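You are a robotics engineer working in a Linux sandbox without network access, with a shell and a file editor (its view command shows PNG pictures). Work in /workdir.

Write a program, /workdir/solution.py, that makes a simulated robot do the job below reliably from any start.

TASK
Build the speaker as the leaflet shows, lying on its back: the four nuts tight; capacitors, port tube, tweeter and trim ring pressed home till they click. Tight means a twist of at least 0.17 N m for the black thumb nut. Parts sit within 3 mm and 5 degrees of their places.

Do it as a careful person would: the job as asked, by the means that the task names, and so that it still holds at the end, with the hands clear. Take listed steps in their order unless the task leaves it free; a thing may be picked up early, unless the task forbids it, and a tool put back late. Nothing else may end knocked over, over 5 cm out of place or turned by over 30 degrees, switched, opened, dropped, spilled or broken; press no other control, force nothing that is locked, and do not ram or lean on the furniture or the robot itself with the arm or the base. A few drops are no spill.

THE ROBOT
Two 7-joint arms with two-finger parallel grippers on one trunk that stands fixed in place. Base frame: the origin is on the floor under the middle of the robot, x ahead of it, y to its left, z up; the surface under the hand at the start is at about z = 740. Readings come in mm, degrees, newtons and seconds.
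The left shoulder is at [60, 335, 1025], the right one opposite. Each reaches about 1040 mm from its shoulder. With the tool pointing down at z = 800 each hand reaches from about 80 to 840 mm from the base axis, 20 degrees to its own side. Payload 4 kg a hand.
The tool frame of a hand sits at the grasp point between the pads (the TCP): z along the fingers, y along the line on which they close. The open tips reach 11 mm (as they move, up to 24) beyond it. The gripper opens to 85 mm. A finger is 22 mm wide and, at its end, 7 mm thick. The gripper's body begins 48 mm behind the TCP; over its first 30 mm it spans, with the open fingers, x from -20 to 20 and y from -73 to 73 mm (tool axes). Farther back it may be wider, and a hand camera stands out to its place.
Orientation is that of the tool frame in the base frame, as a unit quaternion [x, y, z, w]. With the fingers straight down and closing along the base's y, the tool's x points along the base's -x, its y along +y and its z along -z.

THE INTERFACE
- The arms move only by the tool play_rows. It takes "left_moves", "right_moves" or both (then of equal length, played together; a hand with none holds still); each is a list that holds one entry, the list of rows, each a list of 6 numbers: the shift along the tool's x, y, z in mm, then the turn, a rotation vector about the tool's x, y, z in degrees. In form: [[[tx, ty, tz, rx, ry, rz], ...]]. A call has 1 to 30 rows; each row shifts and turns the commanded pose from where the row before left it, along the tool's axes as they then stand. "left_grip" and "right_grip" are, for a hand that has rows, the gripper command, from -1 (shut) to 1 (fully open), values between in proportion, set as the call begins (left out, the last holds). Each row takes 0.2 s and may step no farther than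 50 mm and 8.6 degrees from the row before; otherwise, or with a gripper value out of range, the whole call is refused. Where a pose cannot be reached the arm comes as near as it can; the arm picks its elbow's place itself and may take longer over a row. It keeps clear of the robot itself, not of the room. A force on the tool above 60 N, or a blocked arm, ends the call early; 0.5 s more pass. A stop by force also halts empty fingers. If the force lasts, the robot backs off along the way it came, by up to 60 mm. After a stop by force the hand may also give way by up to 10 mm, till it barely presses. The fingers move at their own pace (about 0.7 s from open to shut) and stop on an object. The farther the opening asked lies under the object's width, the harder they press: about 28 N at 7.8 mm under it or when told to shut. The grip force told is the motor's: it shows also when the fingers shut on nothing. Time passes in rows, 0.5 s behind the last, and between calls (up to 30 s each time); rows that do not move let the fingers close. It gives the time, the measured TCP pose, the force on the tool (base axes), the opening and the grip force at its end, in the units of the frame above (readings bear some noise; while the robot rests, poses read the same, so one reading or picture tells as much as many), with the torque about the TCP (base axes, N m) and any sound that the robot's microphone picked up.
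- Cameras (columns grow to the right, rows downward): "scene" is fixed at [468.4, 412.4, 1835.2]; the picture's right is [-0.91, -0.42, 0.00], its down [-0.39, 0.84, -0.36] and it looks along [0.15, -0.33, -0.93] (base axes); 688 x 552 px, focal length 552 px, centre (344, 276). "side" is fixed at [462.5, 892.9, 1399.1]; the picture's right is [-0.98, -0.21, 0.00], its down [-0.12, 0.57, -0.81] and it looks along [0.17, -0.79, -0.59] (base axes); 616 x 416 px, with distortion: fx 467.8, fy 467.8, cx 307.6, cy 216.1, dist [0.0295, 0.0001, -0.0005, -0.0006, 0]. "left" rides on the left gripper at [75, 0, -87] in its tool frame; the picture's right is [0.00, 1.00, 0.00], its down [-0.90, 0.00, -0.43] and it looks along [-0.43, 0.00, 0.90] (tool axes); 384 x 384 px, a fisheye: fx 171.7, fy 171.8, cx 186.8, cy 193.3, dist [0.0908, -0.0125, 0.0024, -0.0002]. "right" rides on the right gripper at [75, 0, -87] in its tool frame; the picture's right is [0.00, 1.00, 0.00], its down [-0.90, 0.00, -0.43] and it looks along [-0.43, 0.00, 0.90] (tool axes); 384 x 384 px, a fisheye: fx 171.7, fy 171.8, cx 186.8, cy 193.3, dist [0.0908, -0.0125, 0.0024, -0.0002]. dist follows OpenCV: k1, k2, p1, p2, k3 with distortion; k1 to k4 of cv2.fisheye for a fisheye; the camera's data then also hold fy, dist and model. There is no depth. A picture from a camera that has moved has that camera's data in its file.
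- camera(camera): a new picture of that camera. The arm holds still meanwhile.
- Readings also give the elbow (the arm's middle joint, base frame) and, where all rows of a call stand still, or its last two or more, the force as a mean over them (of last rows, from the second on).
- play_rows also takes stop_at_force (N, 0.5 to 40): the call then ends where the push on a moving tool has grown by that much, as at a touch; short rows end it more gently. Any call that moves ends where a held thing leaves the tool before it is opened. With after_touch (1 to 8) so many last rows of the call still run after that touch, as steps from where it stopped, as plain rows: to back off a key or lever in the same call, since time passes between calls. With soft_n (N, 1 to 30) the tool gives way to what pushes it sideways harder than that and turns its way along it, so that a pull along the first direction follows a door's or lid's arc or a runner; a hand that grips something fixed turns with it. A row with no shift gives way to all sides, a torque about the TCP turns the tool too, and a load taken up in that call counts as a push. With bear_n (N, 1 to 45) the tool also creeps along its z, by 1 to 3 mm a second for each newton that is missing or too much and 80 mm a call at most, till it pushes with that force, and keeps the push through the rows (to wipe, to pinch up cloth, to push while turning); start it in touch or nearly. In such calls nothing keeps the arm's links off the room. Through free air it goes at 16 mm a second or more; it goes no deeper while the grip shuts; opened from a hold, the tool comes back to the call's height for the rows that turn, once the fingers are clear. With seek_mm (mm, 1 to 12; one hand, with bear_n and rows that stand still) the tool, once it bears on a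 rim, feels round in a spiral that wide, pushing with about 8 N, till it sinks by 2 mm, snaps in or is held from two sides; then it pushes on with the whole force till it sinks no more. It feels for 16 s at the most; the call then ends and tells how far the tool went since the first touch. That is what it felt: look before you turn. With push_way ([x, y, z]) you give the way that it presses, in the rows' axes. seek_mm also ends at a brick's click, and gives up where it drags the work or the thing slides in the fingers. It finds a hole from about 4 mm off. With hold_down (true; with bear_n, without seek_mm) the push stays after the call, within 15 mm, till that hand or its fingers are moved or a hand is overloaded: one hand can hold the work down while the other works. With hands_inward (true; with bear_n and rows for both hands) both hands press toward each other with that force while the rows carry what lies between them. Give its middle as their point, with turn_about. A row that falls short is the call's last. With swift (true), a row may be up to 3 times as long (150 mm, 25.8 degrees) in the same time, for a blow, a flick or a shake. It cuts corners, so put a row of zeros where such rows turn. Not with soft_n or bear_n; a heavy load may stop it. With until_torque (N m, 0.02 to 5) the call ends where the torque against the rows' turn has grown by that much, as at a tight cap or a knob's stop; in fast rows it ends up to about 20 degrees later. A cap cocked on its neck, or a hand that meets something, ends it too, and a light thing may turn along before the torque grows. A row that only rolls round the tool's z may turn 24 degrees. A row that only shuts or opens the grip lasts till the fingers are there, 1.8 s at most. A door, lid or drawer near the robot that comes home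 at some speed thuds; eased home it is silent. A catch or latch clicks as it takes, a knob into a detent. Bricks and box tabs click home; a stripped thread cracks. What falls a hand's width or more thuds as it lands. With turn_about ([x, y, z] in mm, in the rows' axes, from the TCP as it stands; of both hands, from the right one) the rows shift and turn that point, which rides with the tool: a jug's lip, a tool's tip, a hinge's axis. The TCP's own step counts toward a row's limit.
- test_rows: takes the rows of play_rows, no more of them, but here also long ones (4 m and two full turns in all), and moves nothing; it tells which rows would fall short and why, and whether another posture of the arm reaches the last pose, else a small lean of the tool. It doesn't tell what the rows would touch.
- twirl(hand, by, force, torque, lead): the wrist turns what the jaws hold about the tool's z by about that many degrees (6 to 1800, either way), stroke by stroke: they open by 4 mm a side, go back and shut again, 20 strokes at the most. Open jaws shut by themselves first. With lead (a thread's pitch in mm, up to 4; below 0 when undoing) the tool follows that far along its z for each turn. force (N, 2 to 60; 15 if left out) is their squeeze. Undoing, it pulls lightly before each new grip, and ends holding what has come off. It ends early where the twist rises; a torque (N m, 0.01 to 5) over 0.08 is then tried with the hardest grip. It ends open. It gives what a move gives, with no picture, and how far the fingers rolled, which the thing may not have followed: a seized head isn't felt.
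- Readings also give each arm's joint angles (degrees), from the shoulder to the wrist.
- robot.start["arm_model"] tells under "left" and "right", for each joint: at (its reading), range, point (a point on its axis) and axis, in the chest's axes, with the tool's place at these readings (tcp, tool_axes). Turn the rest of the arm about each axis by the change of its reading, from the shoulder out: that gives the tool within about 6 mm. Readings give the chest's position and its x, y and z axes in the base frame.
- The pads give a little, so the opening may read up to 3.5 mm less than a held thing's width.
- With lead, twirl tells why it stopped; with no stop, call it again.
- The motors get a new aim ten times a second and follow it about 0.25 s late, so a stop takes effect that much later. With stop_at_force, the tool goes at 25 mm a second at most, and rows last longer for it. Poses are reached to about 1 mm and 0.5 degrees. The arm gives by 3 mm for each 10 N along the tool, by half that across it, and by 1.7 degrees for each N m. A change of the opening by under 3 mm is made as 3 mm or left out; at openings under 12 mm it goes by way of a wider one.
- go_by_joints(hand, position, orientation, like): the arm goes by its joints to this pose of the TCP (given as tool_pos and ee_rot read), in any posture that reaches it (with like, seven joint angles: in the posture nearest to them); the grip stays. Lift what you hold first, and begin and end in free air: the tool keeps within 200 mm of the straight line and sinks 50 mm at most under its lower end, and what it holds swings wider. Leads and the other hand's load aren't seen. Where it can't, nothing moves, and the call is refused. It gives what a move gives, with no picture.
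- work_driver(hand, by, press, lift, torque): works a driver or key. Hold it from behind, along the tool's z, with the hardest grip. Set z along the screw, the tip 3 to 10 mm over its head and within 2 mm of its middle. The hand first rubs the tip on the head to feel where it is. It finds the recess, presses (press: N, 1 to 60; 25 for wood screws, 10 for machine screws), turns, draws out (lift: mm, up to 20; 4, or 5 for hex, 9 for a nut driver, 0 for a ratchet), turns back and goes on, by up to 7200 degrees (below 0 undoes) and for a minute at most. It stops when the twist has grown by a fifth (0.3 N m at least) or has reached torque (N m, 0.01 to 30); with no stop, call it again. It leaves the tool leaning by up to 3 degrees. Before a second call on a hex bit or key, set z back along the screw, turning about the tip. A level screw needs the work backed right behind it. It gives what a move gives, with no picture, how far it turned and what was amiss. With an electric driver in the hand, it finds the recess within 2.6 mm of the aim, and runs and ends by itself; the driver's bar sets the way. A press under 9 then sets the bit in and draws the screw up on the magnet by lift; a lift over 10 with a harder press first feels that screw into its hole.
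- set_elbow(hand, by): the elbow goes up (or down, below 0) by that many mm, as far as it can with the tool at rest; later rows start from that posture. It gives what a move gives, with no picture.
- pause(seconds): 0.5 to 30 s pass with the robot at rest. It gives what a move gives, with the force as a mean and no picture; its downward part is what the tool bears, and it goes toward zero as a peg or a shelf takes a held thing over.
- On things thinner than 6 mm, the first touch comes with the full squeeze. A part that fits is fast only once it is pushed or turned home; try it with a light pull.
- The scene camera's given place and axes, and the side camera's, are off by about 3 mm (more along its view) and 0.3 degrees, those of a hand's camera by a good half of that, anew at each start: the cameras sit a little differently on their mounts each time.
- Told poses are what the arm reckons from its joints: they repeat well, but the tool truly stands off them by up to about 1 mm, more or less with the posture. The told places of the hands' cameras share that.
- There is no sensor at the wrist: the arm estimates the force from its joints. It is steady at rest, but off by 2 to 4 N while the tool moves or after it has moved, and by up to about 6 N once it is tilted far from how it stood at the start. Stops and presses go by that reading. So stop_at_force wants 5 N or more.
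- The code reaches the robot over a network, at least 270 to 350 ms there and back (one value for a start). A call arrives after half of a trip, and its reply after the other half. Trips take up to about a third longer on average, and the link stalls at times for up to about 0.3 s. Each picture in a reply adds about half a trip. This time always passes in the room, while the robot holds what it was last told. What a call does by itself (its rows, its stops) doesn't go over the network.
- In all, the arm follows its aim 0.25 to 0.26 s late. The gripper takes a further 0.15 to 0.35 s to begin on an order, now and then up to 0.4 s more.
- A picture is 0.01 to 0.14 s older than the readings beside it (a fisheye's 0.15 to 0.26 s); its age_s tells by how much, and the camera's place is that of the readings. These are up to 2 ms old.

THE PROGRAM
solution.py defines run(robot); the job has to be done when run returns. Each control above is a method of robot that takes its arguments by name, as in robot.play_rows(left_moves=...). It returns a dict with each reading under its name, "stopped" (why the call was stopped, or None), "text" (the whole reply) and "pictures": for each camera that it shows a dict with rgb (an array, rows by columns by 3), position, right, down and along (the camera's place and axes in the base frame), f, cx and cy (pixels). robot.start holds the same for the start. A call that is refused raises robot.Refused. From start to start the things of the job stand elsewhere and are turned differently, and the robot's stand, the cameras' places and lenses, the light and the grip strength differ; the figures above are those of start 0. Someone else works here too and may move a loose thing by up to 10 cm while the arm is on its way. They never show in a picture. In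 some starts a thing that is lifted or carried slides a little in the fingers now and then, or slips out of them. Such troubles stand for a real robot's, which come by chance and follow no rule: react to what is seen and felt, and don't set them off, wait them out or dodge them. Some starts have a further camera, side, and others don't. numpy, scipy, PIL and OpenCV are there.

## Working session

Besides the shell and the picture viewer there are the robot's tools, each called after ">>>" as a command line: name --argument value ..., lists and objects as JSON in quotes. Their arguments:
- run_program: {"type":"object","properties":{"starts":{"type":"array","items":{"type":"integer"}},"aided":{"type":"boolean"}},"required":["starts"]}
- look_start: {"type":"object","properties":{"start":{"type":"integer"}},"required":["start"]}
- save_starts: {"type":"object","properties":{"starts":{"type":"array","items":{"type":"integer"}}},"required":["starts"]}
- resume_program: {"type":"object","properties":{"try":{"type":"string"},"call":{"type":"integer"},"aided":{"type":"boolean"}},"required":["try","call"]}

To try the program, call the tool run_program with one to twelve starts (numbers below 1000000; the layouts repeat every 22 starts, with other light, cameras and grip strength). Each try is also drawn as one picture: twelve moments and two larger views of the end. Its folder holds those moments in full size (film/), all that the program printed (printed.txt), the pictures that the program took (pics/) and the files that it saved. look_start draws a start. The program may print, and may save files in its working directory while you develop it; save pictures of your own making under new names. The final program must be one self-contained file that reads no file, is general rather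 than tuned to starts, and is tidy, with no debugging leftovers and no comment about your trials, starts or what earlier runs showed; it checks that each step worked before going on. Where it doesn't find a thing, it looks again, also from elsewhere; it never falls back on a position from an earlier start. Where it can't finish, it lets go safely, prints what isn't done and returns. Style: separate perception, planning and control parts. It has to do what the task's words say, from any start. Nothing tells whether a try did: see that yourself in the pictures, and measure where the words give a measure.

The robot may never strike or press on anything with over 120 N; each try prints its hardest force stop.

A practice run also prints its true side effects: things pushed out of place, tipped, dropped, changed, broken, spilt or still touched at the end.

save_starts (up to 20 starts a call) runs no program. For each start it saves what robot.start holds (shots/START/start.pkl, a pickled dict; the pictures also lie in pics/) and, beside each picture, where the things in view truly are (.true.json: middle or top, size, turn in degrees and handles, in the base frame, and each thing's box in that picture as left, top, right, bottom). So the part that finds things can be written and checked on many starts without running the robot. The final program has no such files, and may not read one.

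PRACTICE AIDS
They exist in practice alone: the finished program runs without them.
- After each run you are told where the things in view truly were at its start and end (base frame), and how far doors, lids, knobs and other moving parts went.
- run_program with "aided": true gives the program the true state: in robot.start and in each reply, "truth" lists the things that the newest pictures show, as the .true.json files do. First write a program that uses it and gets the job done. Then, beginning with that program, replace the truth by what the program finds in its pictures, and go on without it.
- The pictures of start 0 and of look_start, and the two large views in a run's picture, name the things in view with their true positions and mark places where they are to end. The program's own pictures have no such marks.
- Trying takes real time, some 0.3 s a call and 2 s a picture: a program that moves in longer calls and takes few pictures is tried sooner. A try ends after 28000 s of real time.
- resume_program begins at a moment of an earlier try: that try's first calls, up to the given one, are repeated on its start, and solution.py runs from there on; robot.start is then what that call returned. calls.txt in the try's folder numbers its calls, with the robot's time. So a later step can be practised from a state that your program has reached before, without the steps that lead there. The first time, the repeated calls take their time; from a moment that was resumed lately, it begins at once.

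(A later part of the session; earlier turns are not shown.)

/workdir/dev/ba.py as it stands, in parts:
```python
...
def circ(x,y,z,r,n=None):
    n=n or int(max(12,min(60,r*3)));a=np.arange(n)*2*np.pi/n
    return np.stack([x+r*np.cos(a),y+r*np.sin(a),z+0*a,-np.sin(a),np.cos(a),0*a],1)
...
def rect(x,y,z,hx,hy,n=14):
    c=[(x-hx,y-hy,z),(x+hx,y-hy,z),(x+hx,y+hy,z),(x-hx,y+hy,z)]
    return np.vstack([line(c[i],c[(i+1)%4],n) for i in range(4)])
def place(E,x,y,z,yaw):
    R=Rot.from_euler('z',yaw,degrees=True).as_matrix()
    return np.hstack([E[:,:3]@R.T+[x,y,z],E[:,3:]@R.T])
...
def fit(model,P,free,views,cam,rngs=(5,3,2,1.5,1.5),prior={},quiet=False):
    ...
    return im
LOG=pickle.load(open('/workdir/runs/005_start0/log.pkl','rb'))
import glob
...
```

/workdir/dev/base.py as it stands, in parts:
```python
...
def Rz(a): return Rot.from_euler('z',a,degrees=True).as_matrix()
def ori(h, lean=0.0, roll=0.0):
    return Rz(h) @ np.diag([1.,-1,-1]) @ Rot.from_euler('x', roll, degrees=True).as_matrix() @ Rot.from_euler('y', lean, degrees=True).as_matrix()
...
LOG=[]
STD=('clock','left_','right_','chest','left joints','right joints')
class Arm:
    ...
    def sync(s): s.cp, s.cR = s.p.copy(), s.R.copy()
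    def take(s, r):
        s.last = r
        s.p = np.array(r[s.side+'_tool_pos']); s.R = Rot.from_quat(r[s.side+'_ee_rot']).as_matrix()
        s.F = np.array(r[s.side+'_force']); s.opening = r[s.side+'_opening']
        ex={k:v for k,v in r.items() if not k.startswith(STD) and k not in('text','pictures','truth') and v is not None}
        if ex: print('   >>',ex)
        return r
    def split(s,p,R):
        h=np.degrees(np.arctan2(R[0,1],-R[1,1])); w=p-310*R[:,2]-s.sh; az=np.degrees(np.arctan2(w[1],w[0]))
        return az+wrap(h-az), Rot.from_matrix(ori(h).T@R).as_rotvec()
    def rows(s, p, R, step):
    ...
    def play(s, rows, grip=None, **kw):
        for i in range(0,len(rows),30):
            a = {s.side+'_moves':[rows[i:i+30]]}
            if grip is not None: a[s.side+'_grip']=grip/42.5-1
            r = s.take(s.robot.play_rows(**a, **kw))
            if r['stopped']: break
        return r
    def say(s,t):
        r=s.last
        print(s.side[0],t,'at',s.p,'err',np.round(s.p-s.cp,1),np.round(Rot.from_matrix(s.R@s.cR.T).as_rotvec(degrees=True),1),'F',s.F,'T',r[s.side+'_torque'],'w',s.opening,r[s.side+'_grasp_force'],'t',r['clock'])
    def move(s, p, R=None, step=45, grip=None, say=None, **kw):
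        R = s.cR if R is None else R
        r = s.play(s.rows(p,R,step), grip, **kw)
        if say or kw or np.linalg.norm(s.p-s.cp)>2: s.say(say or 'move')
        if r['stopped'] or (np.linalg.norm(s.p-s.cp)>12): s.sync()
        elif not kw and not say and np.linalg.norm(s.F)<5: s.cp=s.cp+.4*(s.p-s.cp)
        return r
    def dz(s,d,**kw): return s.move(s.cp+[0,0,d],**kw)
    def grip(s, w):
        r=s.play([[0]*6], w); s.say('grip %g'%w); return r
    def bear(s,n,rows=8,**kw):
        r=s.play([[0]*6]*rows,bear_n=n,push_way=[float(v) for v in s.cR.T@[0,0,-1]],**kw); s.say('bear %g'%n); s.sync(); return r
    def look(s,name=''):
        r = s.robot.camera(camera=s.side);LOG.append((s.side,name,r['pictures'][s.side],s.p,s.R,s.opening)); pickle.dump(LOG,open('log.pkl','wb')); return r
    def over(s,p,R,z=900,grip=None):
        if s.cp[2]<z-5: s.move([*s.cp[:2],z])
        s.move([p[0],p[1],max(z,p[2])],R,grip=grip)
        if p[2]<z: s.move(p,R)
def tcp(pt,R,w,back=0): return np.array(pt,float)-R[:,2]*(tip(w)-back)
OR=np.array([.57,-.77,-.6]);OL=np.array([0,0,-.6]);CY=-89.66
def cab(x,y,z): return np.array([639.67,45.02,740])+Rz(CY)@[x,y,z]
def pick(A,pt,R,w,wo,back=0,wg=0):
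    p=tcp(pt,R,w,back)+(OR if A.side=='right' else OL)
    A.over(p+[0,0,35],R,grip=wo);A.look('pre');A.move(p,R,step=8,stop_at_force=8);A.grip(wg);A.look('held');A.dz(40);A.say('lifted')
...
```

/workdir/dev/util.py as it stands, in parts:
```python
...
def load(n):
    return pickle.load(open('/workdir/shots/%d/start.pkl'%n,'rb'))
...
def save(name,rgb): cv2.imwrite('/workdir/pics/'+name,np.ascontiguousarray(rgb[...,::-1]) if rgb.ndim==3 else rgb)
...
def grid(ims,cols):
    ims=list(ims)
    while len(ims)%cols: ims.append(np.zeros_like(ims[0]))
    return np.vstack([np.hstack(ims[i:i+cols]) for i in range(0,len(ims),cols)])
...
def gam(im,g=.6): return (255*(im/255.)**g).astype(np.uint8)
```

```bash
cd /workdir; cat runs/006_start0/printed.txt | sed 's/  */ /g; s/the force on the tool changed.*/FORCE/' | cut -c1-170 | tail -n +76 | head -24; cd dev; cat > sheet.py <<'E'
from util import *
import sys
L=pickle.load(open(sys.argv[1]+'/log.pkl','rb'))
idx=eval(sys.argv[2]) if len(sys.argv)>2 else range(len(L))
ims=[]
for i in idx:
    im=gam(L[i][2]['rgb'][100:330,60:315],.7);im=cv2.resize(im,None,fx=1.25,fy=1.25,interpolation=cv2.INTER_CUBIC);cv2.putText(im,'%d %s'%(i,L[i][1]),(5,20),0,.6,(255,0,0),2);ims.append(im)
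save('a.png',grid(ims,5))
E
python3 sheet.py ../runs/006_start0 "[0,1,2,4,6,7,9,13,18,19,21,23,24,25,26,28,33,34,36,38,39,41,44,45,57]"
```

```text
r lifted at [ 622.1 -386.7 816. ] err [-0.2 0.1 0.4] [ 0.1 -0.2 0. ] F [ 1.3 -1.9 1.1] T [0.13, 0.05, 0.15] w 12.0 27.9 t 212.5
r move at [636.7 42.5 869.7] err [0.7 0.3 2.4] [ 0.2 -0.2 0. ] F [1.3 0.4 1.3] T [-0.05, 0.05, 0.08] w 12.0 27.6 t 219.1
want [636. 42.2 815.3]
r move at [636.7 42.8 815.3] err [0.7 0.6 3. ] [ 0.2 -0.3 0. ] F [0.8 0.7 5.3] T [-0.1, 0.12, 0.14] w 12.0 28.2 t 226.7
r grip 25 at [636.7 42.8 815.3] err [0.7 0.6 3. ] [ 0.1 -0.2 0. ] F [1.9 0.6 0.4] T [-0.06, 0.15, 0.13] w 24.9 0.0 t 229.2
DOWEL
r move at [ 515.9 -185.2 786. ] err [ 0.6 -0.4 -0.2] [0.1 0.2 0.1] F [3.1 1.8 1.7] T [-0.24, 0.35, 0.04] w 24.9 0.1 t 238.3
r grip 0 at [ 516. -185. 786.3] err [ 0.7 -0.2 0.1] [0.2 0.2 0.2] F [3.2 2. 1.8] T [-0.22, 0.34, 0.03] w 8.0 27.8 t 239.9
r lifted at [ 515.8 -184.7 826.6] err [0.3 0. 0.3] [0.1 0.2 0.1] F [2.2 1. 0.3] T [-0.21, 0.28, -0.05] w 8.0 27.4 t 241.5
r move at [704.3 116.3 898.4] err [-1.2 1.4 -1.6] [0. 0.4 0.3] F [-1.1 1.5 -1. ] T [-0.15, -0.29, -0.02] w 8.0 27.9 t 245.2
r move at [705.9 114.7 874.5] err [ 0.4 -0.2 3.3] [ 0.3 -0.1 0.3] F [0.3 1.1 2.6] T [-0.13, 0.1, -0.02] w 8.0 27.9 t 246.3
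want [705.5 114.9 839.2]
 >> {'stopped': "stopped in row 13 (right hand): FORCE
r move at [705.4 116. 842.1] err [-0.1 1.1 5.9] [ 0.4 -0.2 0.3] F [3.3 1. 3.1] T [-0.04, 0.3, 0.28] w 8.0 27.7 t 251.1
r grip 20 at [705.2 114.5 841.8] err [-0.2 -1.5 -0.3] [-0.6 0.2 0. ] F [2.1 0.2 1.6] T [-0.1, 0.31, 0.23] w 19.6 0.2 t 253.1
DOWEL
r move at [ 514. -225. 902.3] err [-0.7 -0.2 2.3] [-0.4 0.1 -0.3] F [0.5 1.5 0.7] T [-0.21, 0.07, 0.1] w 23.6 0.0 t 258.6
r move at [ 513.9 -224.6 823.2] err [-0.8 0.2 2. ] [-0.5 0.2 -0.2] F [ 0.1 -1.2 1.5] T [0.22, -0.05, 0.09] w 23.6 0.0 t 259.8
r move at [ 513.8 -225.4 786.4] err [-0.9 -0.6 0.2] [-0.5 0.2 -0.3] F [1.5 0.9 0.3] T [-0.16, 0.15, 0.09] w 23.6 0.0 t 262.5
r grip 0 at [ 513.6 -225.4 786.3] err [-1.1 -0.6 0.1] [-0.5 0.2 -0.2] F [1.4 0.9 0.3] T [-0.19, 0.13, 0.1] w 8.0 28.2 t 264.1
r lifted at [ 514.1 -225. 826.7] err [-0.4 -0.1 0.3] [-0.5 0.2 -0.2] F [1.3 1.7 0.2] T [-0.21, -0.01, -0.04] w 8.0 28.1 t 265.6
want [560.5 114.1 839.2]
 >> {'stopped': "stopped in row 6 (right hand): FORCE
r move at [560.5 114.4 857.5] err [-0. 0.3 21.3] [-0.2 0.4 -0.2] F [ 1.2 -0.1 0.8] T [-0.01, 0.1, 0.07] w 8.0 27.2 t 275.3
```

View /workdir/pics/a.png

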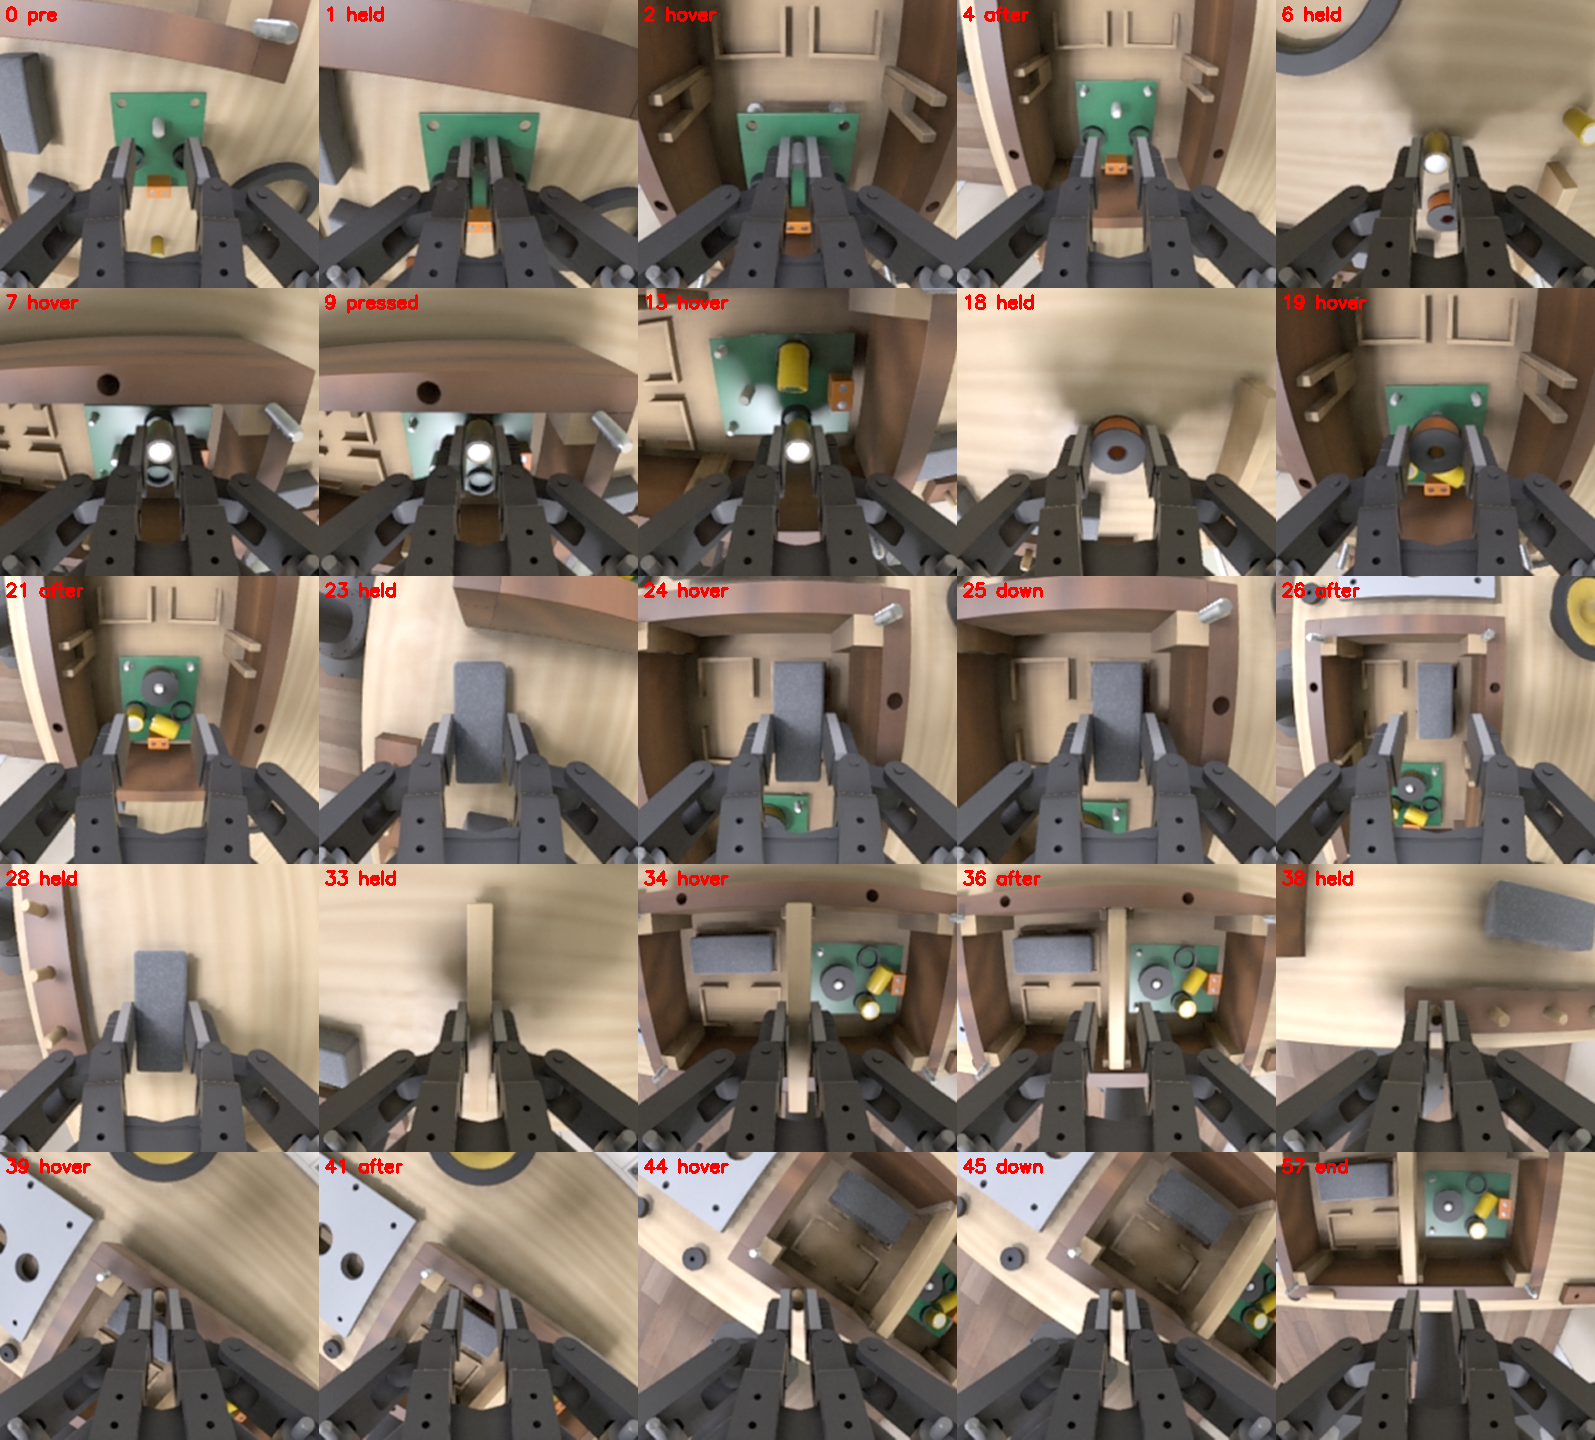

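```bash
cd /workdir; python3 - <<'E'
s=open('dev/base.py').read()
s=s.replace("""        ex={k:v for k,v in r.items() if not k.startswith(STD) and k not in('text','pictures','truth') and v is not None}
""","""        ex={k:(v.replace("the force on the tool changed by as much as was asked; the commanded pose now lies on the row's line, as far along as the tool got",'FORCE') if isinstance(v,str) else v) for k,v in r.items() if not k.startswith(STD+('stopped in',)) and k not in('text','pictures','truth','arm_model') and v is not None}
""")
s=s.replace("r = s.play(s.rows(p,R,step), grip, **kw)\n","r = s.play(s.rows(p,R,step)+([[0]*6]*2 if step>10 else []), grip, **kw)\n        if np.linalg.norm(s.p-s.cp)>8 and not r['stopped']: print([l for l in r['text'].split('\\n') if not l.startswith(STD)],r[s.side+'_joint angles'])\n")
s=s.replace("'T',r[s.side+'_torque'],","")
s=s[:s.index('def pick')]+'''def pick(A,pt,R,w,wo,back=0,wg=0,z=900):
    O=(OR if A.side=='right' else OL)
    p=tcp(pt,R,w,back)+O
    A.over(p+[0,0,35],R,grip=wo,z=z);A.look('pre');A.move(p,R,step=8,stop_at_force=8);A.grip(wg)
    A.off=A.R.T@(np.array(pt)+O-A.p);A.dR=R.T@A.R
    A.dz(40,step=15);A.say('lifted')
def put(A,pt,R,w,h,back=0,extra=3,f=6,z=900,look=True):
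    R=R@A.dR
    p=np.array(pt)-R@A.off+(OR if A.side=='right' else OL)
    A.over(p+[0,0,h+10],R,z=z);A.move(p+[0,0,h],R)
    if look: A.look('hover')
    print('want',p.round(1),'hover err',(A.p-p).round(1));A.move(p-[0,0,extra],R,step=2,stop_at_force=f);A.want=p
    return A.p[2]-p[2]
'''
open('dev/base.py','w').write(s)
E
cat dev/base.py - > solution.py <<'E'
def run(robot):
    L=Arm(robot,'left');R=Arm(robot,'right')
    L.move([430,420,1000],ori(-90))
    print('BOARD')
    pick(R,np.array([686.56,-166.31,740])+Rz(-79.23)@[-22,0,4],ori(-79.23+180),7,30)
    put(R,cab(38,0,17),ori(CY+180),7,18)
    R.grip(20);R.dz(70)
    for c,s in (((709,-297),1),((727,-390),-1)):
        print('CAP')
        pick(R,[*c,751],ori(0),16,40)
        put(R,cab(68+1.2*(s>0),23*s,15+11),ori(CY+90),16,12)
        R.bear(25,seek_mm=4,rows=2);R.grip(26);R.dz(70);R.look('after')
    for c,a,s in (((576,-145),-83,1),((589,-258),-98,-1)):
        print('PAD')
        pick(R,[*c,755],ori(a+180,18),34,55,wg=20 if s>0 else 0)
        put(R,cab(-55,27*s-1.5*s,9+15),ori(CY+180,18,-7*s),34,20)
        R.look('down');R.dz(2);R.grip(38);R.dz(70);R.look('after')
    for c,h in zip(((523,-184),(522.4,-224),(521.8,-264),(521.2,-304)),((-75,72.5),(-75,-72.5),(50,72.5),(50,-72.5))):
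        print('DOWEL')
        pick(R,[*c,765],ori(0,20),8,24)
        if put(R,cab(*h,75+6),ori(35,20),8,19,extra=0)>4: R.bear(10,seek_mm=4,rows=2)
        R.grip(20);R.dz(30);R.look('after')
    R.over([600,20,900],ori(0));R.look('end')
    R.over([430,-420,1000],ori(90))
    print('BAFFLE')
    pick(L,np.array([645.03,335.74,740])+Rz(-90.05)@[6.75,0,15.5],ori(90),39,52)
    if put(L,cab(6.75,0,76.5),ori(CY+180),39,24,z=880)>2: L.bear(12,seek_mm=4,rows=2)
    L.look('down');L.grip(48);L.dz(50);L.look('after')
E
```

```text
(no output)
```

>>> run_program --starts '[0]' --aided true

```text
start 0: the program ran to its end; ended at 313 s after 171 calls; force stops 0; side effects: none; picture: runs/007_start0/film.png
truly, at the start (base frame, mm): speaker cabinet middle [640.0, 45.0, 787.0], turned -90.0 degrees; crossover board middle [686.0, -166.0, 750.0], turned -79.0 degrees; copper coil middle [650.0, -307.0, 748.0], turned -68.0 degrees; damping pad middle [576.0, -145.0, 752.0], turned -83.0 degrees; damping pad middle [589.0, -258.0, 752.0], turned -98.0 degrees; cross brace middle [626.0, -386.0, 755.0], turned -89.0 degrees; dowel middle [523.0, -184.0, 759.0], turned -91.0 degrees; dowel middle [522.0, -224.0, 759.0], turned -91.0 degrees; dowel middle [522.0, -264.0, 759.0], turned -91.0 degrees; speaker baffle middle [645.0, 336.0, 760.0], turned -90.0 degrees; woofer middle [830.0, 198.0, 773.0], turned -85.0 degrees; yellow capacitor middle [709.0, -297.0, 752.0], turned -87.0 degrees; yellow capacitor middle [727.0, -390.0, 752.0], turned -84.0 degrees; black thumb nut middle [534.0, 443.0, 747.0], turned -78.0 degrees; black thumb nut middle [518.0, 369.0, 747.0], turned -93.0 degrees; black thumb nut middle [523.0, 221.0, 747.0], turned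 -90.0 degrees
truly, at the end (base frame, mm): speaker cabinet middle [639.0, 46.0, 787.0], turned -89.0 degrees; crossover board middle [639.0, -15.0, 763.0], turned -89.0 degrees; copper coil middle [650.0, -307.0, 748.0], turned -68.0 degrees; damping pad middle [667.0, 103.0, 761.0], turned -89.0 degrees; damping pad middle [611.0, 100.0, 761.0], turned -89.0 degrees; cross brace middle [626.0, -386.0, 755.0], turned -89.0 degrees; dowel middle [710.0, 121.0, 810.0], turned -74.0 degrees; dowel middle [565.0, 120.0, 810.0], turned -60.0 degrees; dowel middle [711.0, -3.0, 810.0], turned -69.0 degrees; dowel middle [567.0, -5.0, 810.0], turned -57.0 degrees; speaker baffle middle [658.0, 336.0, 760.0], turned -90.0 degrees; woofer middle [830.0, 198.0, 773.0], turned -85.0 degrees; yellow capacitor middle [661.0, -22.0, 768.0], turned -88.0 degrees; yellow capacitor middle [617.0, -23.0, 768.0], turned -82.0 degrees; black thumb nut middle [534.0, 443.0, 747.0], turned -78.0 degrees; black thumb nut middle [518.0, 369.0, 747.0], turned -93.0 degrees
2 -0.  -0.1] F [ 1.  -0.2 -0.8] w 8.0 27.9 t 225.1
want [706.5  -9.6 842.5] hover err [ 0.1  0.4 19.2]
   >> {'stopped': 'stopped in row 7 (right hand): FORCE'}
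r move at [706.7  -9.2 857.6] err [ 0.2  0.4 15.1] [ 0.2 -0.5 -0.1] F [ 0.3  0.8 -0.2] w 8.0 28.0 t 235.1
   >> {'stopped': 'stopped in row 2 (right hand): it sank and bears again, or is held from two sides; the commanded pose is now the measured one', 'the right tool went since the first touch': [-1.3, 3.3, -15.8]}
r bear 10 at [705.8  -5.7 841.6] err [ -0.9   3.5 -16. ] [-0.4 -1.1  0.1] F [0.4 0.4 0.8] w 8.0 27.6 t 242.1
r grip 20 at [705.7  -5.7 841.5] err [-0.1  0.  -0.1] [0. 0. 0.] F [-0.6  0.9 -0.5] w 19.6 0.0 t 243.5
DOWEL
r move at [ 513.9 -304.4  787.1] err [ 0.4  0.4 -0.1] [ 0.1  0.2 -0.1] F [-0.1  0.1  1.9] w 23.6 0.1 t 254.0
r grip 0 at [ 513.7 -304.4  787. ] err [ 0.2  0.4 -0.2] [ 0.1  0.2 -0.1] F [-0.1  0.   2. ] w 8.0 27.4 t 255.7
r lifted at [ 513.9 -304.3  827.2] err [0.2 0.3 0. ] [ 0.1  0.2 -0.1] F [ 0.3  1.1 -0.6] w 8.0 27.9 t 257.5
want [561.2 -10.5 843. ] hover err [ 0.3  0.  18.9]
   >> {'stopped': 'stopped in row 7 (right hand): FORCE'}
r move at [562.1  -9.9 857.8] err [ 0.9  0.6 14.8] [ 0.1 -0.1 -0.1] F [0.5 0.7 0.4] w 8.0 27.2 t 267.2
   >> {'stopped': 'stopped in row 2 (right hand): it sank and bears again, or is held from two sides; the commanded pose is now the measured one', 'the right tool went since the first touch': [-2.3, 2.1, -16.1]}
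r bear 10 at [559.7  -7.5 841.7] err [ -2.4   2.4 -16.1] [-0.7 -1.2 -0.3] F [3.1 1.1 0.4] w 8.0 28.1 t 274.0
r grip 20 at [559.7  -7.6 841.6] err [ 0.  -0.1 -0.1] [0. 0. 0.] F [1.9 1.1 0. ] w 19.6 0.1 t 275.5
BAFFLE
   >> {'stopped': 'stopped in row 5 (left hand): FORCE'}
l move at [646.  329.3 786. ] err [1.  0.3 8.5] [-0.  -0.2 -0.2] F [0.3 1.5 2.7] w 52.4 0.4 t 295.9
l grip 0 at [645.6 329.2 789.3] err [-0.4 -0.1  3.3] [-0.1  0.1 -0. ] F [0.4 1.9 5.4] w 0.0 17.9 t 297.5
   >> {'stopped': 'stopped in row 3 (left hand): the held thing left the tool; the commanded pose is now the measured one'}
l move at [645.1 328.8 816.1] err [-0.9 -0.5 -9.9] [0.  0.2 0. ] F [0.6 1.3 0.5] w 0.0 20.5 t 298.8
l lifted at [645.1 328.8 816.1] err [0. 0. 0.] [0. 0. 0.] F [0.6 1.3 0.5] w 0.0 20.5 t 298.8
want [640.3  38.5 850.3] hover err [ 0.5 -0.2 24.3]
l move at [641.   38.7 847.8] err [0.7 0.2 0.5] [-0.1 -0.1  0.1] F [1.1 0.4 0.9] w 0.0 20.8 t 308.7
l grip 48 at [641.1  38.7 848. ] err [0.8 0.2 0.7] [-0.1 -0.1  0.1] F [1.  0.3 0.9] w 48.8 0.1 t 311.0
```

```bash
cd /workdir; cat runs/007_start0/printed.txt | sed 's/  */ /g' | cut -c1-350 | grep -v 'lifted\|grip 0' | head -60
```

```text
BOARD
r move at [ 682.6 -145.9 767.7] err [-0.4 -0.4 0.1] [ 0.1 -0.1 0.3] F [ 1.2 -0.3 0.7] w 30.4 0.1 t 11.2
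want [640.9 6.4 780.7] hover err [-0.2 -0.2 17.4]
 >> {'stopped': 'stopped in row 11 (right hand): FORCE'}
r move at [640.4 6. 780.7] err [-0.5 -0.4 3. ] [0. 0.2 0.3] F [ 0.8 -1.3 2.5] w 8.0 28.3 t 25.3
r grip 20 at [641.6 6.4 780.5] err [ 1.2 0.4 -0.2] [0. 0. 0.] F [2.2 0. 0.9] w 19.6 0.1 t 26.7
CAP
r move at [ 709.1 -298.1 774.1] err [-0.5 -0.3 -0.5] [ 0.1 -0.2 -0.5] F [ 0.9 -1.1 1. ] w 40.9 0.1 t 37.9
want [663.2 -25. 789.4] hover err [ 0.3 -0.2 12.1]
 >> {'stopped': 'stopped in row 6 (right hand): FORCE'}
r move at [664.4 -24.6 798.5] err [ 1.2 0.4 12.1] [ 0.2 -0.2 -0.3] F [-0.5 -0.2 -0.2] w 16.0 28.0 t 51.2
 >> {'stopped': 'stopped in row 2 (right hand): it sank and bears again, or is held from two sides; the commanded pose is now the measured one', 'the right tool went since the first touch': [-2.2, 2.9, -8.3], 'heard': 'snap'}
r bear 25 at [662.6 -21.5 789.9] err [-1.8 3.1 -8.6] [-0.6 0. -0. ] F [-0.6 -0.8 0.1] w 16.0 27.4 t 57.4
r grip 26 at [663.3 -21.5 788.9] err [ 0.7 0. -1. ] [0. 0. 0.] F [0.2 0.1 0.7] w 25.6 0.0 t 58.9
CAP
r move at [ 728.1 -390.8 774.3] err [ 0.5 -0. -0.3] [ 0.1 -0.1 0.1] F [ 1.7 -0.4 -0.8] w 40.5 0.1 t 69.7
want [618.3 -23.9 789.7] hover err [ 0.3 0.2 11.8]
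 >> {'stopped': 'stopped in row 5 (right hand): FORCE'}
r move at [619. -23.5 797.6] err [ 0.7 0.4 10.9] [0.2 0. 0. ] F [1.1 0.3 1.2] w 16.0 28.0 t 83.0
 >> {'stopped': 'stopped in row 2 (right hand): it sank and bears again, or is held from two sides; the commanded pose is now the measured one', 'the right tool went since the first touch': [-0.2, 0.4, -5.9], 'heard': 'snap'}
r bear 25 at [618.7 -22.9 790.4] err [-0.3 0.6 -7.2] [-0.6 0.1 -0. ] F [-2. 1.1 1.2] w 16.0 27.6 t 87.0
r grip 26 at [619.6 -22.7 789.5] err [ 0.9 0.2 -0.9] [-0. 0.1 -0. ] F [0.7 0.3 1.1] w 25.6 0.0 t 88.5
PAD
r move at [ 577.8 -152.7 776.3] err [ 0.4 0.2 -0.1] [ 0.2 0.2 -0.2] F [ 0.8 -0.1 1.2] w 55.7 0.1 t 100.4
r grip 20 at [ 578.1 -152.9 777.4] err [ 0.7 -0. 1. ] [ 0.2 0. -0.3] F [ 0.8 -0.8 3.2] w 22.8 7.2 t 102.0
want [663.3 92.1 786.3] hover err [ 0.4 0.2 19.8]
 >> {'stopped': 'stopped in row 12 (right hand): FORCE'}
r move at [663.2 92.2 787.5] err [-0.1 0.1 4.2] [ 0. 0.1 -0. ] F [-0.9 0.2 1.6] w 22.8 7.4 t 114.8
r grip 38 at [660.8 93.7 788.6] err [-2.4 1.5 -0.9] [0. 0. 0.] F [-2.9 -1. 1.5] w 37.6 0.0 t 118.5
PAD
r move at [ 588.9 -265.9 775.3] err [ 0.3 -0.1 -1.1] [ 0. -0.2 0.2] F [0.6 0.5 0.4] w 55.3 0.1 t 129.4
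want [618.2 92. 786.1] hover err [-0.4 -0. 20.2]
 >> {'stopped': 'stopped in row 12 (right hand): FORCE'}
r move at [618.5 91.9 787.1] err [ 0.3 -0.1 4. ] [-0. -0.3 -0. ] F [0.3 0.2 1.7] w 18.1 27.6 t 144.8
r grip 38 at [620.4 90.8 790.6] err [ 1.9 -1. 1.5] [-0.1 0.1 0.2] F [ 3.1 -0.9 1. ] w 37.6 0.0 t 148.3
DOWEL
r move at [ 514.9 -184.6 787.2] err [-0.4 0.2 0. ] [0.1 0.4 0.2] F [0.9 0.7 0.7] w 23.9 0.1 t 159.8
want [705. 114.9 843.4] hover err [ 0.2 -0.2 18.3]
 >> {'stopped': 'stopped in row 6 (right hand): FORCE'}
r move at [705.8 115.3 858.7] err [ 0.8 0.4 15.3] [-0.1 0.2 -0.1] F [0.8 0.4 1.2] w 8.0 27.9 t 173.2
 >> {'stopped': 'stopped in row 2 (right hand): it sank and bears again, or is held from two sides; the commanded pose is now the measured one', 'the right tool went since the first touch': [-3.6, 2.1, -16.8]}
r bear 10 at [702.4 117.7 841.7] err [ -3.4 2.4 -17. ] [-0.2 -0.7 -0.2] F [1.4 0.9 3.2] w 7.6 28.3 t 183.2
r grip 20 at [702.4 117.5 841.6] err [ 0. -0.2 -0.1] [0. 0. 0.] F [0.7 2. 2.2] w 19.6 0.2 t 184.7
DOWEL
r move at [ 515.3 -225. 787.1] err [ 0.6 -0.2 -0.1] [0.3 0.2 0.2] F [ 1.9 0.7 -0.1] w 23.6 0.0 t 195.4
want [560.9 114.2 843.2] hover err [-0.3 0.1 19.3]
r move at [559.8 115.7 843.6] err [-1.1 1.5 0.4] [0.3 0.3 0.1] F [-2. 0.6 1.9] w 8.0 28.0 t 209.5
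r grip 20 at [561.1 114.7 842.8] err [ 0.2 0.5 -0.4] [ 0. -0.1 0.1] F [ 0.2 -0.5 1.1] w 19.6 0.1 t 210.9
DOWEL
r move at [ 514.6 -264.5 786.2] err [ 0.5 0.3 -1. ] [ 0.2 -0. -0.1] F [2.2 0.9 1.1] w 23.6 0.1 t 221.6
want [706.5 -9.6 842.5] hover err [ 0.1 0.4 19.2]
 >> {'stopped': 'stopped in row 7 (right hand): FORCE'}
r move at [706.7 -9.2 857.6] err [ 0.2 0.4 15.1] [ 0.2 -0.5 -0.1] F [ 0.3 0.8 -0.2] w 8.0 28.0 t 235.1
 >> {'stopped': 'stopped in row 2 (right hand): it sank and bears again, or is held from two sides; the commanded pose is now the measured one', 'the right tool went since the first touch': [-1.3, 3.3, -15.8]}
r bear 10 at [705.8 -5.7 841.6] err [ -0.9 3.5 -16. ] [-0.4 -1.1 0.1] F [0.4 0.4 0.8] w 8.0 27.6 t 242.1
r grip 20 at [705.7 -5.7 841.5] err [-0.1 0. -0.1] [0. 0. 0.] F [-0.6 0.9 -0.5] w 19.6 0.0 t 243.5
DOWEL
r move at [ 513.9 -304.4 787.1] err [ 0.4 0.4 -0.1] [ 0.1 0.2 -0.1] F [-0.1 0.1 1.9] w 23.6 0.1 t 254.0
want [561.2 -10.5 843. ] hover err [ 0.3 0. 18.9]
 >> {'stopped': 'stopped in row 7 (right hand): FORCE'}
```

```bash
cd /workdir/dev; tail -2 ../runs/007_start0/calls.txt; python3 -c "
from m2 import *
L=pickle.load(open('../runs/007_start0/log.pkl','rb'))
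print([(i,l[1]) for i,l in enumerate(L)][-6:])
n=len(LOG);LOG+=[(l[0],None,l[2]) for l in L]
def baf(P,i): return place(np.vstack([rect(0,0,0,130,80,25),circ(-55,0,0,43.7),circ(42,0,0,19.3),circ(96,0,0,15.3)]),P['x'],P['y'],766,P['a'])
fit(baf,dict(x=658,y=336,a=-90),['x','y','a'],[len(LOG)-4],cam)
def cb(P,i): return place(np.vstack([rect(0,0,0,129.8,79.8,25)]),P['x'],P['y'],815,P['a'])
fit(cb,dict(x=639,y=46,a=-89),['x','y','a'],[len(LOG)-1,len(LOG)-5],cam)
"
```

```text
170 312.6 s play_rows
171 312.9 s camera
[(27, 'after'), (28, 'end'), (29, 'pre'), (30, 'hover'), (31, 'down'), (32, 'after')]
n 80 med res 0.445 {'x': 660.44, 'y': 335.62, 'a': -90.22}
n 155 med res 0.189 {'x': 638.78, 'y': 46.27, 'a': -89.14}
```

```bash
cd /workdir; sed -i 's/CY=-89.66/CY=-89.14/; s/\[639.67,45.02,740\]/[638.78,46.27,740]/' dev/base.py; cat dev/base.py - > solution.py <<'E'
def twirl(A):
    for k in range(4):
        r=A.take(A.robot.twirl(hand=A.side,by=1800,force=15,torque=.25,lead=1.0));A.sync();A.say('twirl')
        print([l for l in r['text'].split('\n') if not l.startswith(STD)])
        if r['stopped']: break
def run(robot):
    L=Arm(robot,'left');R=Arm(robot,'right')
    print('BAFFLE')
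    pick(L,np.array([658.2,335.7,740])+Rz(-90.1)@[6.75,0,15.5],ori(90),39,50)
    if put(L,cab(6.75,0,76.5),ori(CY+180),39,24,z=890)>2: L.bear(12,seek_mm=4,rows=2)
    L.look('down');L.grip(48);L.dz(50);L.look('after')
    for c,h in (((523,221),(-113,-63)),((518,369),(-113,63))):
        print('NUT')
        pick(L,[*c,744],ori(-90),23,45)
        put(L,cab(*h,95+4),ori(0),23,6,extra=8)
        L.look('down')
        if h[1]>0: L.bear(8,seek_mm=3,rows=2)
        twirl(L);L.look('twirled')
        L.dz(30);L.look('after')
    print('TW')
    pick(L,[781,387,740+25],ori(5,15),52,70)
    if put(L,cab(42,0,87+3),ori(-30,15),52,26,z=900)>8: print('high')
    L.look('down');L.bear(28,seek_mm=4,rows=2);L.grip(62);L.dz(40);L.look('after')
    print('PORT')
    pick(L,[879.4,425.7,740+49],ori(5,25),39,60)
    if put(L,cab(96,0,87+4),ori(-30,25),39,50,z=920)>8: print('high')
    L.look('down');L.bear(28,seek_mm=4,rows=2);L.grip(50);L.dz(40);L.look('after')
    print('WOOFER')
    pick(L,[829.9,198.4,740+46],ori(-10,18),21,40,z=920)
    if put(L,cab(-55,0,87+1),ori(-25,18),21,55,z=920)>3: L.bear(10,seek_mm=4,rows=2)
    L.look('down');L.grip(35);L.dz(50);L.look('after')
    L.over([430,420,1000],ori(-90))
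    print('RING')
    pick(R,[817.9,-226-52,740+5],ori(0,18),14,35)
    put(R,cab(-55,0,87+5)+Rz(35)@[0,-52,0],ori(35,18),14,28)
    R.look('down');R.grip(22);R.dz(50);R.look('after')
    R.over([430,-420,1000],ori(90))
    L.over(cab(-55,0,87+40),ori(0),grip=85);L.look('pre');L.dz(-25,step=2,stop_at_force=6);L.bear(30);L.look('pressed');L.dz(60);L.look('after')
E
```

```text
(no output)
```

>>> resume_program --try "runs/007_start0" --call 170 --aided true

```text
start 0: the program ran to its end; ended at 943 s after 135 calls; force stops 0; side effects: none; picture: runs/008_start0/film.png
truly, at the start (base frame, mm): speaker cabinet middle [640.0, 45.0, 787.0], turned -90.0 degrees; crossover board middle [686.0, -166.0, 750.0], turned -79.0 degrees; copper coil middle [650.0, -307.0, 748.0], turned -68.0 degrees; damping pad middle [576.0, -145.0, 752.0], turned -83.0 degrees; damping pad middle [589.0, -258.0, 752.0], turned -98.0 degrees; cross brace middle [626.0, -386.0, 755.0], turned -89.0 degrees; dowel middle [523.0, -184.0, 759.0], turned -91.0 degrees; dowel middle [522.0, -224.0, 759.0], turned -91.0 degrees; dowel middle [522.0, -264.0, 759.0], turned -91.0 degrees; speaker baffle middle [645.0, 336.0, 760.0], turned -90.0 degrees; woofer middle [830.0, 198.0, 773.0], turned -85.0 degrees; yellow capacitor middle [709.0, -297.0, 752.0], turned -87.0 degrees; yellow capacitor middle [727.0, -390.0, 752.0], turned -84.0 degrees; black thumb nut middle [534.0, 443.0, 747.0], turned -78.0 degrees; black thumb nut middle [518.0, 369.0, 747.0], turned -93.0 degrees; black thumb nut middle [523.0, 221.0, 747.0], turned -90.0 degrees
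truly, at the end (base frame, mm): speaker cabinet middle [636.0, 48.0, 787.0], turned -89.0 degrees; crossover board middle [638.0, -12.0, 763.0], turned -89.0 degrees; copper coil middle [650.0, -307.0, 748.0], turned -68.0 degrees; damping pad middle [665.0, 104.0, 761.0], turned -89.0 degrees; damping pad middle [608.0, 101.0, 761.0], turned -89.0 degrees; cross brace middle [626.0, -386.0, 755.0], turned -89.0 degrees; dowel middle [707.0, 124.0, 810.0], turned -74.0 degrees; dowel middle [562.0, 121.0, 810.0], turned -67.0 degrees; dowel middle [710.0, -1.0, 810.0], turned -72.0 degrees; speaker baffle middle [674.0, 336.0, 760.0], turned -91.0 degrees; woofer middle [639.0, 100.0, 807.0], turned -100.0 degrees; yellow capacitor middle [660.0, -20.0, 768.0], turned -87.0 degrees; yellow capacitor middle [616.0, -20.0, 768.0], turned -82.0 degrees; black thumb nut middle [534.0, 443.0, 747.0], turned -78.0 degrees; black thumb nut middle [697.0, 162.0, 834.0], turned 1.0 degrees; black thumb nut middle [571.0, 159.0, 834.0], turned 162.0 degrees
-0.4] [0.5 0.5 0.4] F [ 1.3  0.1 -0.6] w 38.8 27.5 t 834.6
l move at [633.5 -44.3 917.2] err [ 2.5 -1.6 -2.8] [0.4 0.3 0.6] F [ 0.4  0.1 -0.6] w 38.8 28.1 t 839.8
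l move at [632.7 -43.7 909.6] err [ 1.7 -1.  -0.9] [0.4 0.3 0.6] F [ 0.7  0.3 -2.1] w 38.8 27.6 t 841.2
want [631.  -42.7 850.5] hover err [ 1.   0.2 49.6]
l move at [632.2 -42.  845.8] err [ 1.2  0.7 -1.7] [0.4 0.3 0.6] F [ 1.1  0.8 -0.4] w 38.8 27.2 t 849.4
   >> {'stopped': 'stopped in row 2 (left hand): it sank and bears again, or is held from two sides; the commanded pose is now the measured one', 'the left tool went since the first touch': [-4.0, 5.0, -9.8]}
l bear 28 at [629.1 -37.5 830.7] err [ -1.9   5.2 -16.8] [-3.7 -0.2 -0.6] F [-0.6  2.6  0.7] w 38.8 27.6 t 859.5
l grip 50 at [629.5 -38.3 831.4] err [ 0.4 -0.8  0.7] [ 0.1 -0.5  0.2] F [2.8 1.5 0. ] w 50.0 0.0 t 861.1
WOOFER
l move at [822.6 199.5 808.1] err [ 0.  -0.2 -0.2] [ 0.  -0.2  0.1] F [0.1 1.  0.1] w 40.1 0.0 t 871.7
l grip 0 at [822.5 199.4 808.3] err [-0.1 -0.3  0. ] [ 0.  -0.2  0.1] F [0.3 0.7 0.2] w 22.0 27.9 t 873.1
l lifted at [822.7 199.7 848.8] err [0.1 0.  0.5] [ 0.  -0.2  0.1] F [ 1.1  1.7 -5.7] w 22.0 27.8 t 874.9
want [631.1 104.1 850.3] hover err [ 0.3  0.1 55. ]
l move at [630.8 104.3 847.6] err [-0.3  0.2  0.3] [-0.  -0.2  0.3] F [ 1.2  1.2 -5.3] w 22.0 27.4 t 889.0
l grip 35 at [631.1 104.3 848. ] err [0.  0.2 0.7] [-0.2 -0.3  0.3] F [ 1.  -0.1 -1. ] w 35.1 0.1 t 891.0
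l move at [428.2 418.9 999.2] err [-1.8 -1.1 -0.8] [-0.2 -0.1  0.3] F [ 2.1 -1.1  0.3] w 35.1 0.1 t 896.6
RING
r move at [ 811.  -279.3  767.4] err [ 0.  -0.5 -0. ] [ 0.1  0.2 -0.1] F [1.3 1.5 1.1] w 34.8 0.1 t 905.2
r grip 0 at [ 811.4 -279.1  768.1] err [ 0.4 -0.3  0.7] [ 0.1  0.2 -0.1] F [1.3 1.7 1.4] w 15.2 27.5 t 906.8
r lifted at [ 810.9 -278.7  807.4] err [-0.  0. -0.] [ 0.1  0.2 -0.1] F [0.1 0.9 0.6] w 15.2 28.4 t 908.7
want [662.7  53.6 855.1] hover err [-0.1 -0.3 28. ]
r move at [662.4  53.  852.8] err [-0.3 -0.6  0.7] [ 0.4 -0.2  0.2] F [1.6 1.  2.7] w 15.2 27.9 t 920.9
r grip 22 at [662.   53.2 852.6] err [-0.7 -0.4  0.5] [0.3 0.  0.3] F [1.3 0.4 2.1] w 22.0 0.0 t 922.9
l move at [639.1 101.3 843.2] err [ 1.  -0.1  1.2] [ 0.3 -0.5  0.1] F [1.2 0.9 2.8] w 85.1 0.0 t 937.4
l bear 30 at [642.7 107.6 829.8] err [  4.6   6.2 -12.2] [ 2.1 -0.8  0.7] F [-1.9  8.9 28.4] w 86.8 3.0 t 939.9
[] [26.3, 50.8, 11.4, 60.2, -9.4, 69.6, -15.9]
l move at [638.7 103.6 871.4] err [ -4.   -4.  -18.4] [-2.1  0.5 -0.6] F [ 1.4  2.1 -1.4] w 85.1 0.1 t 941.9
```

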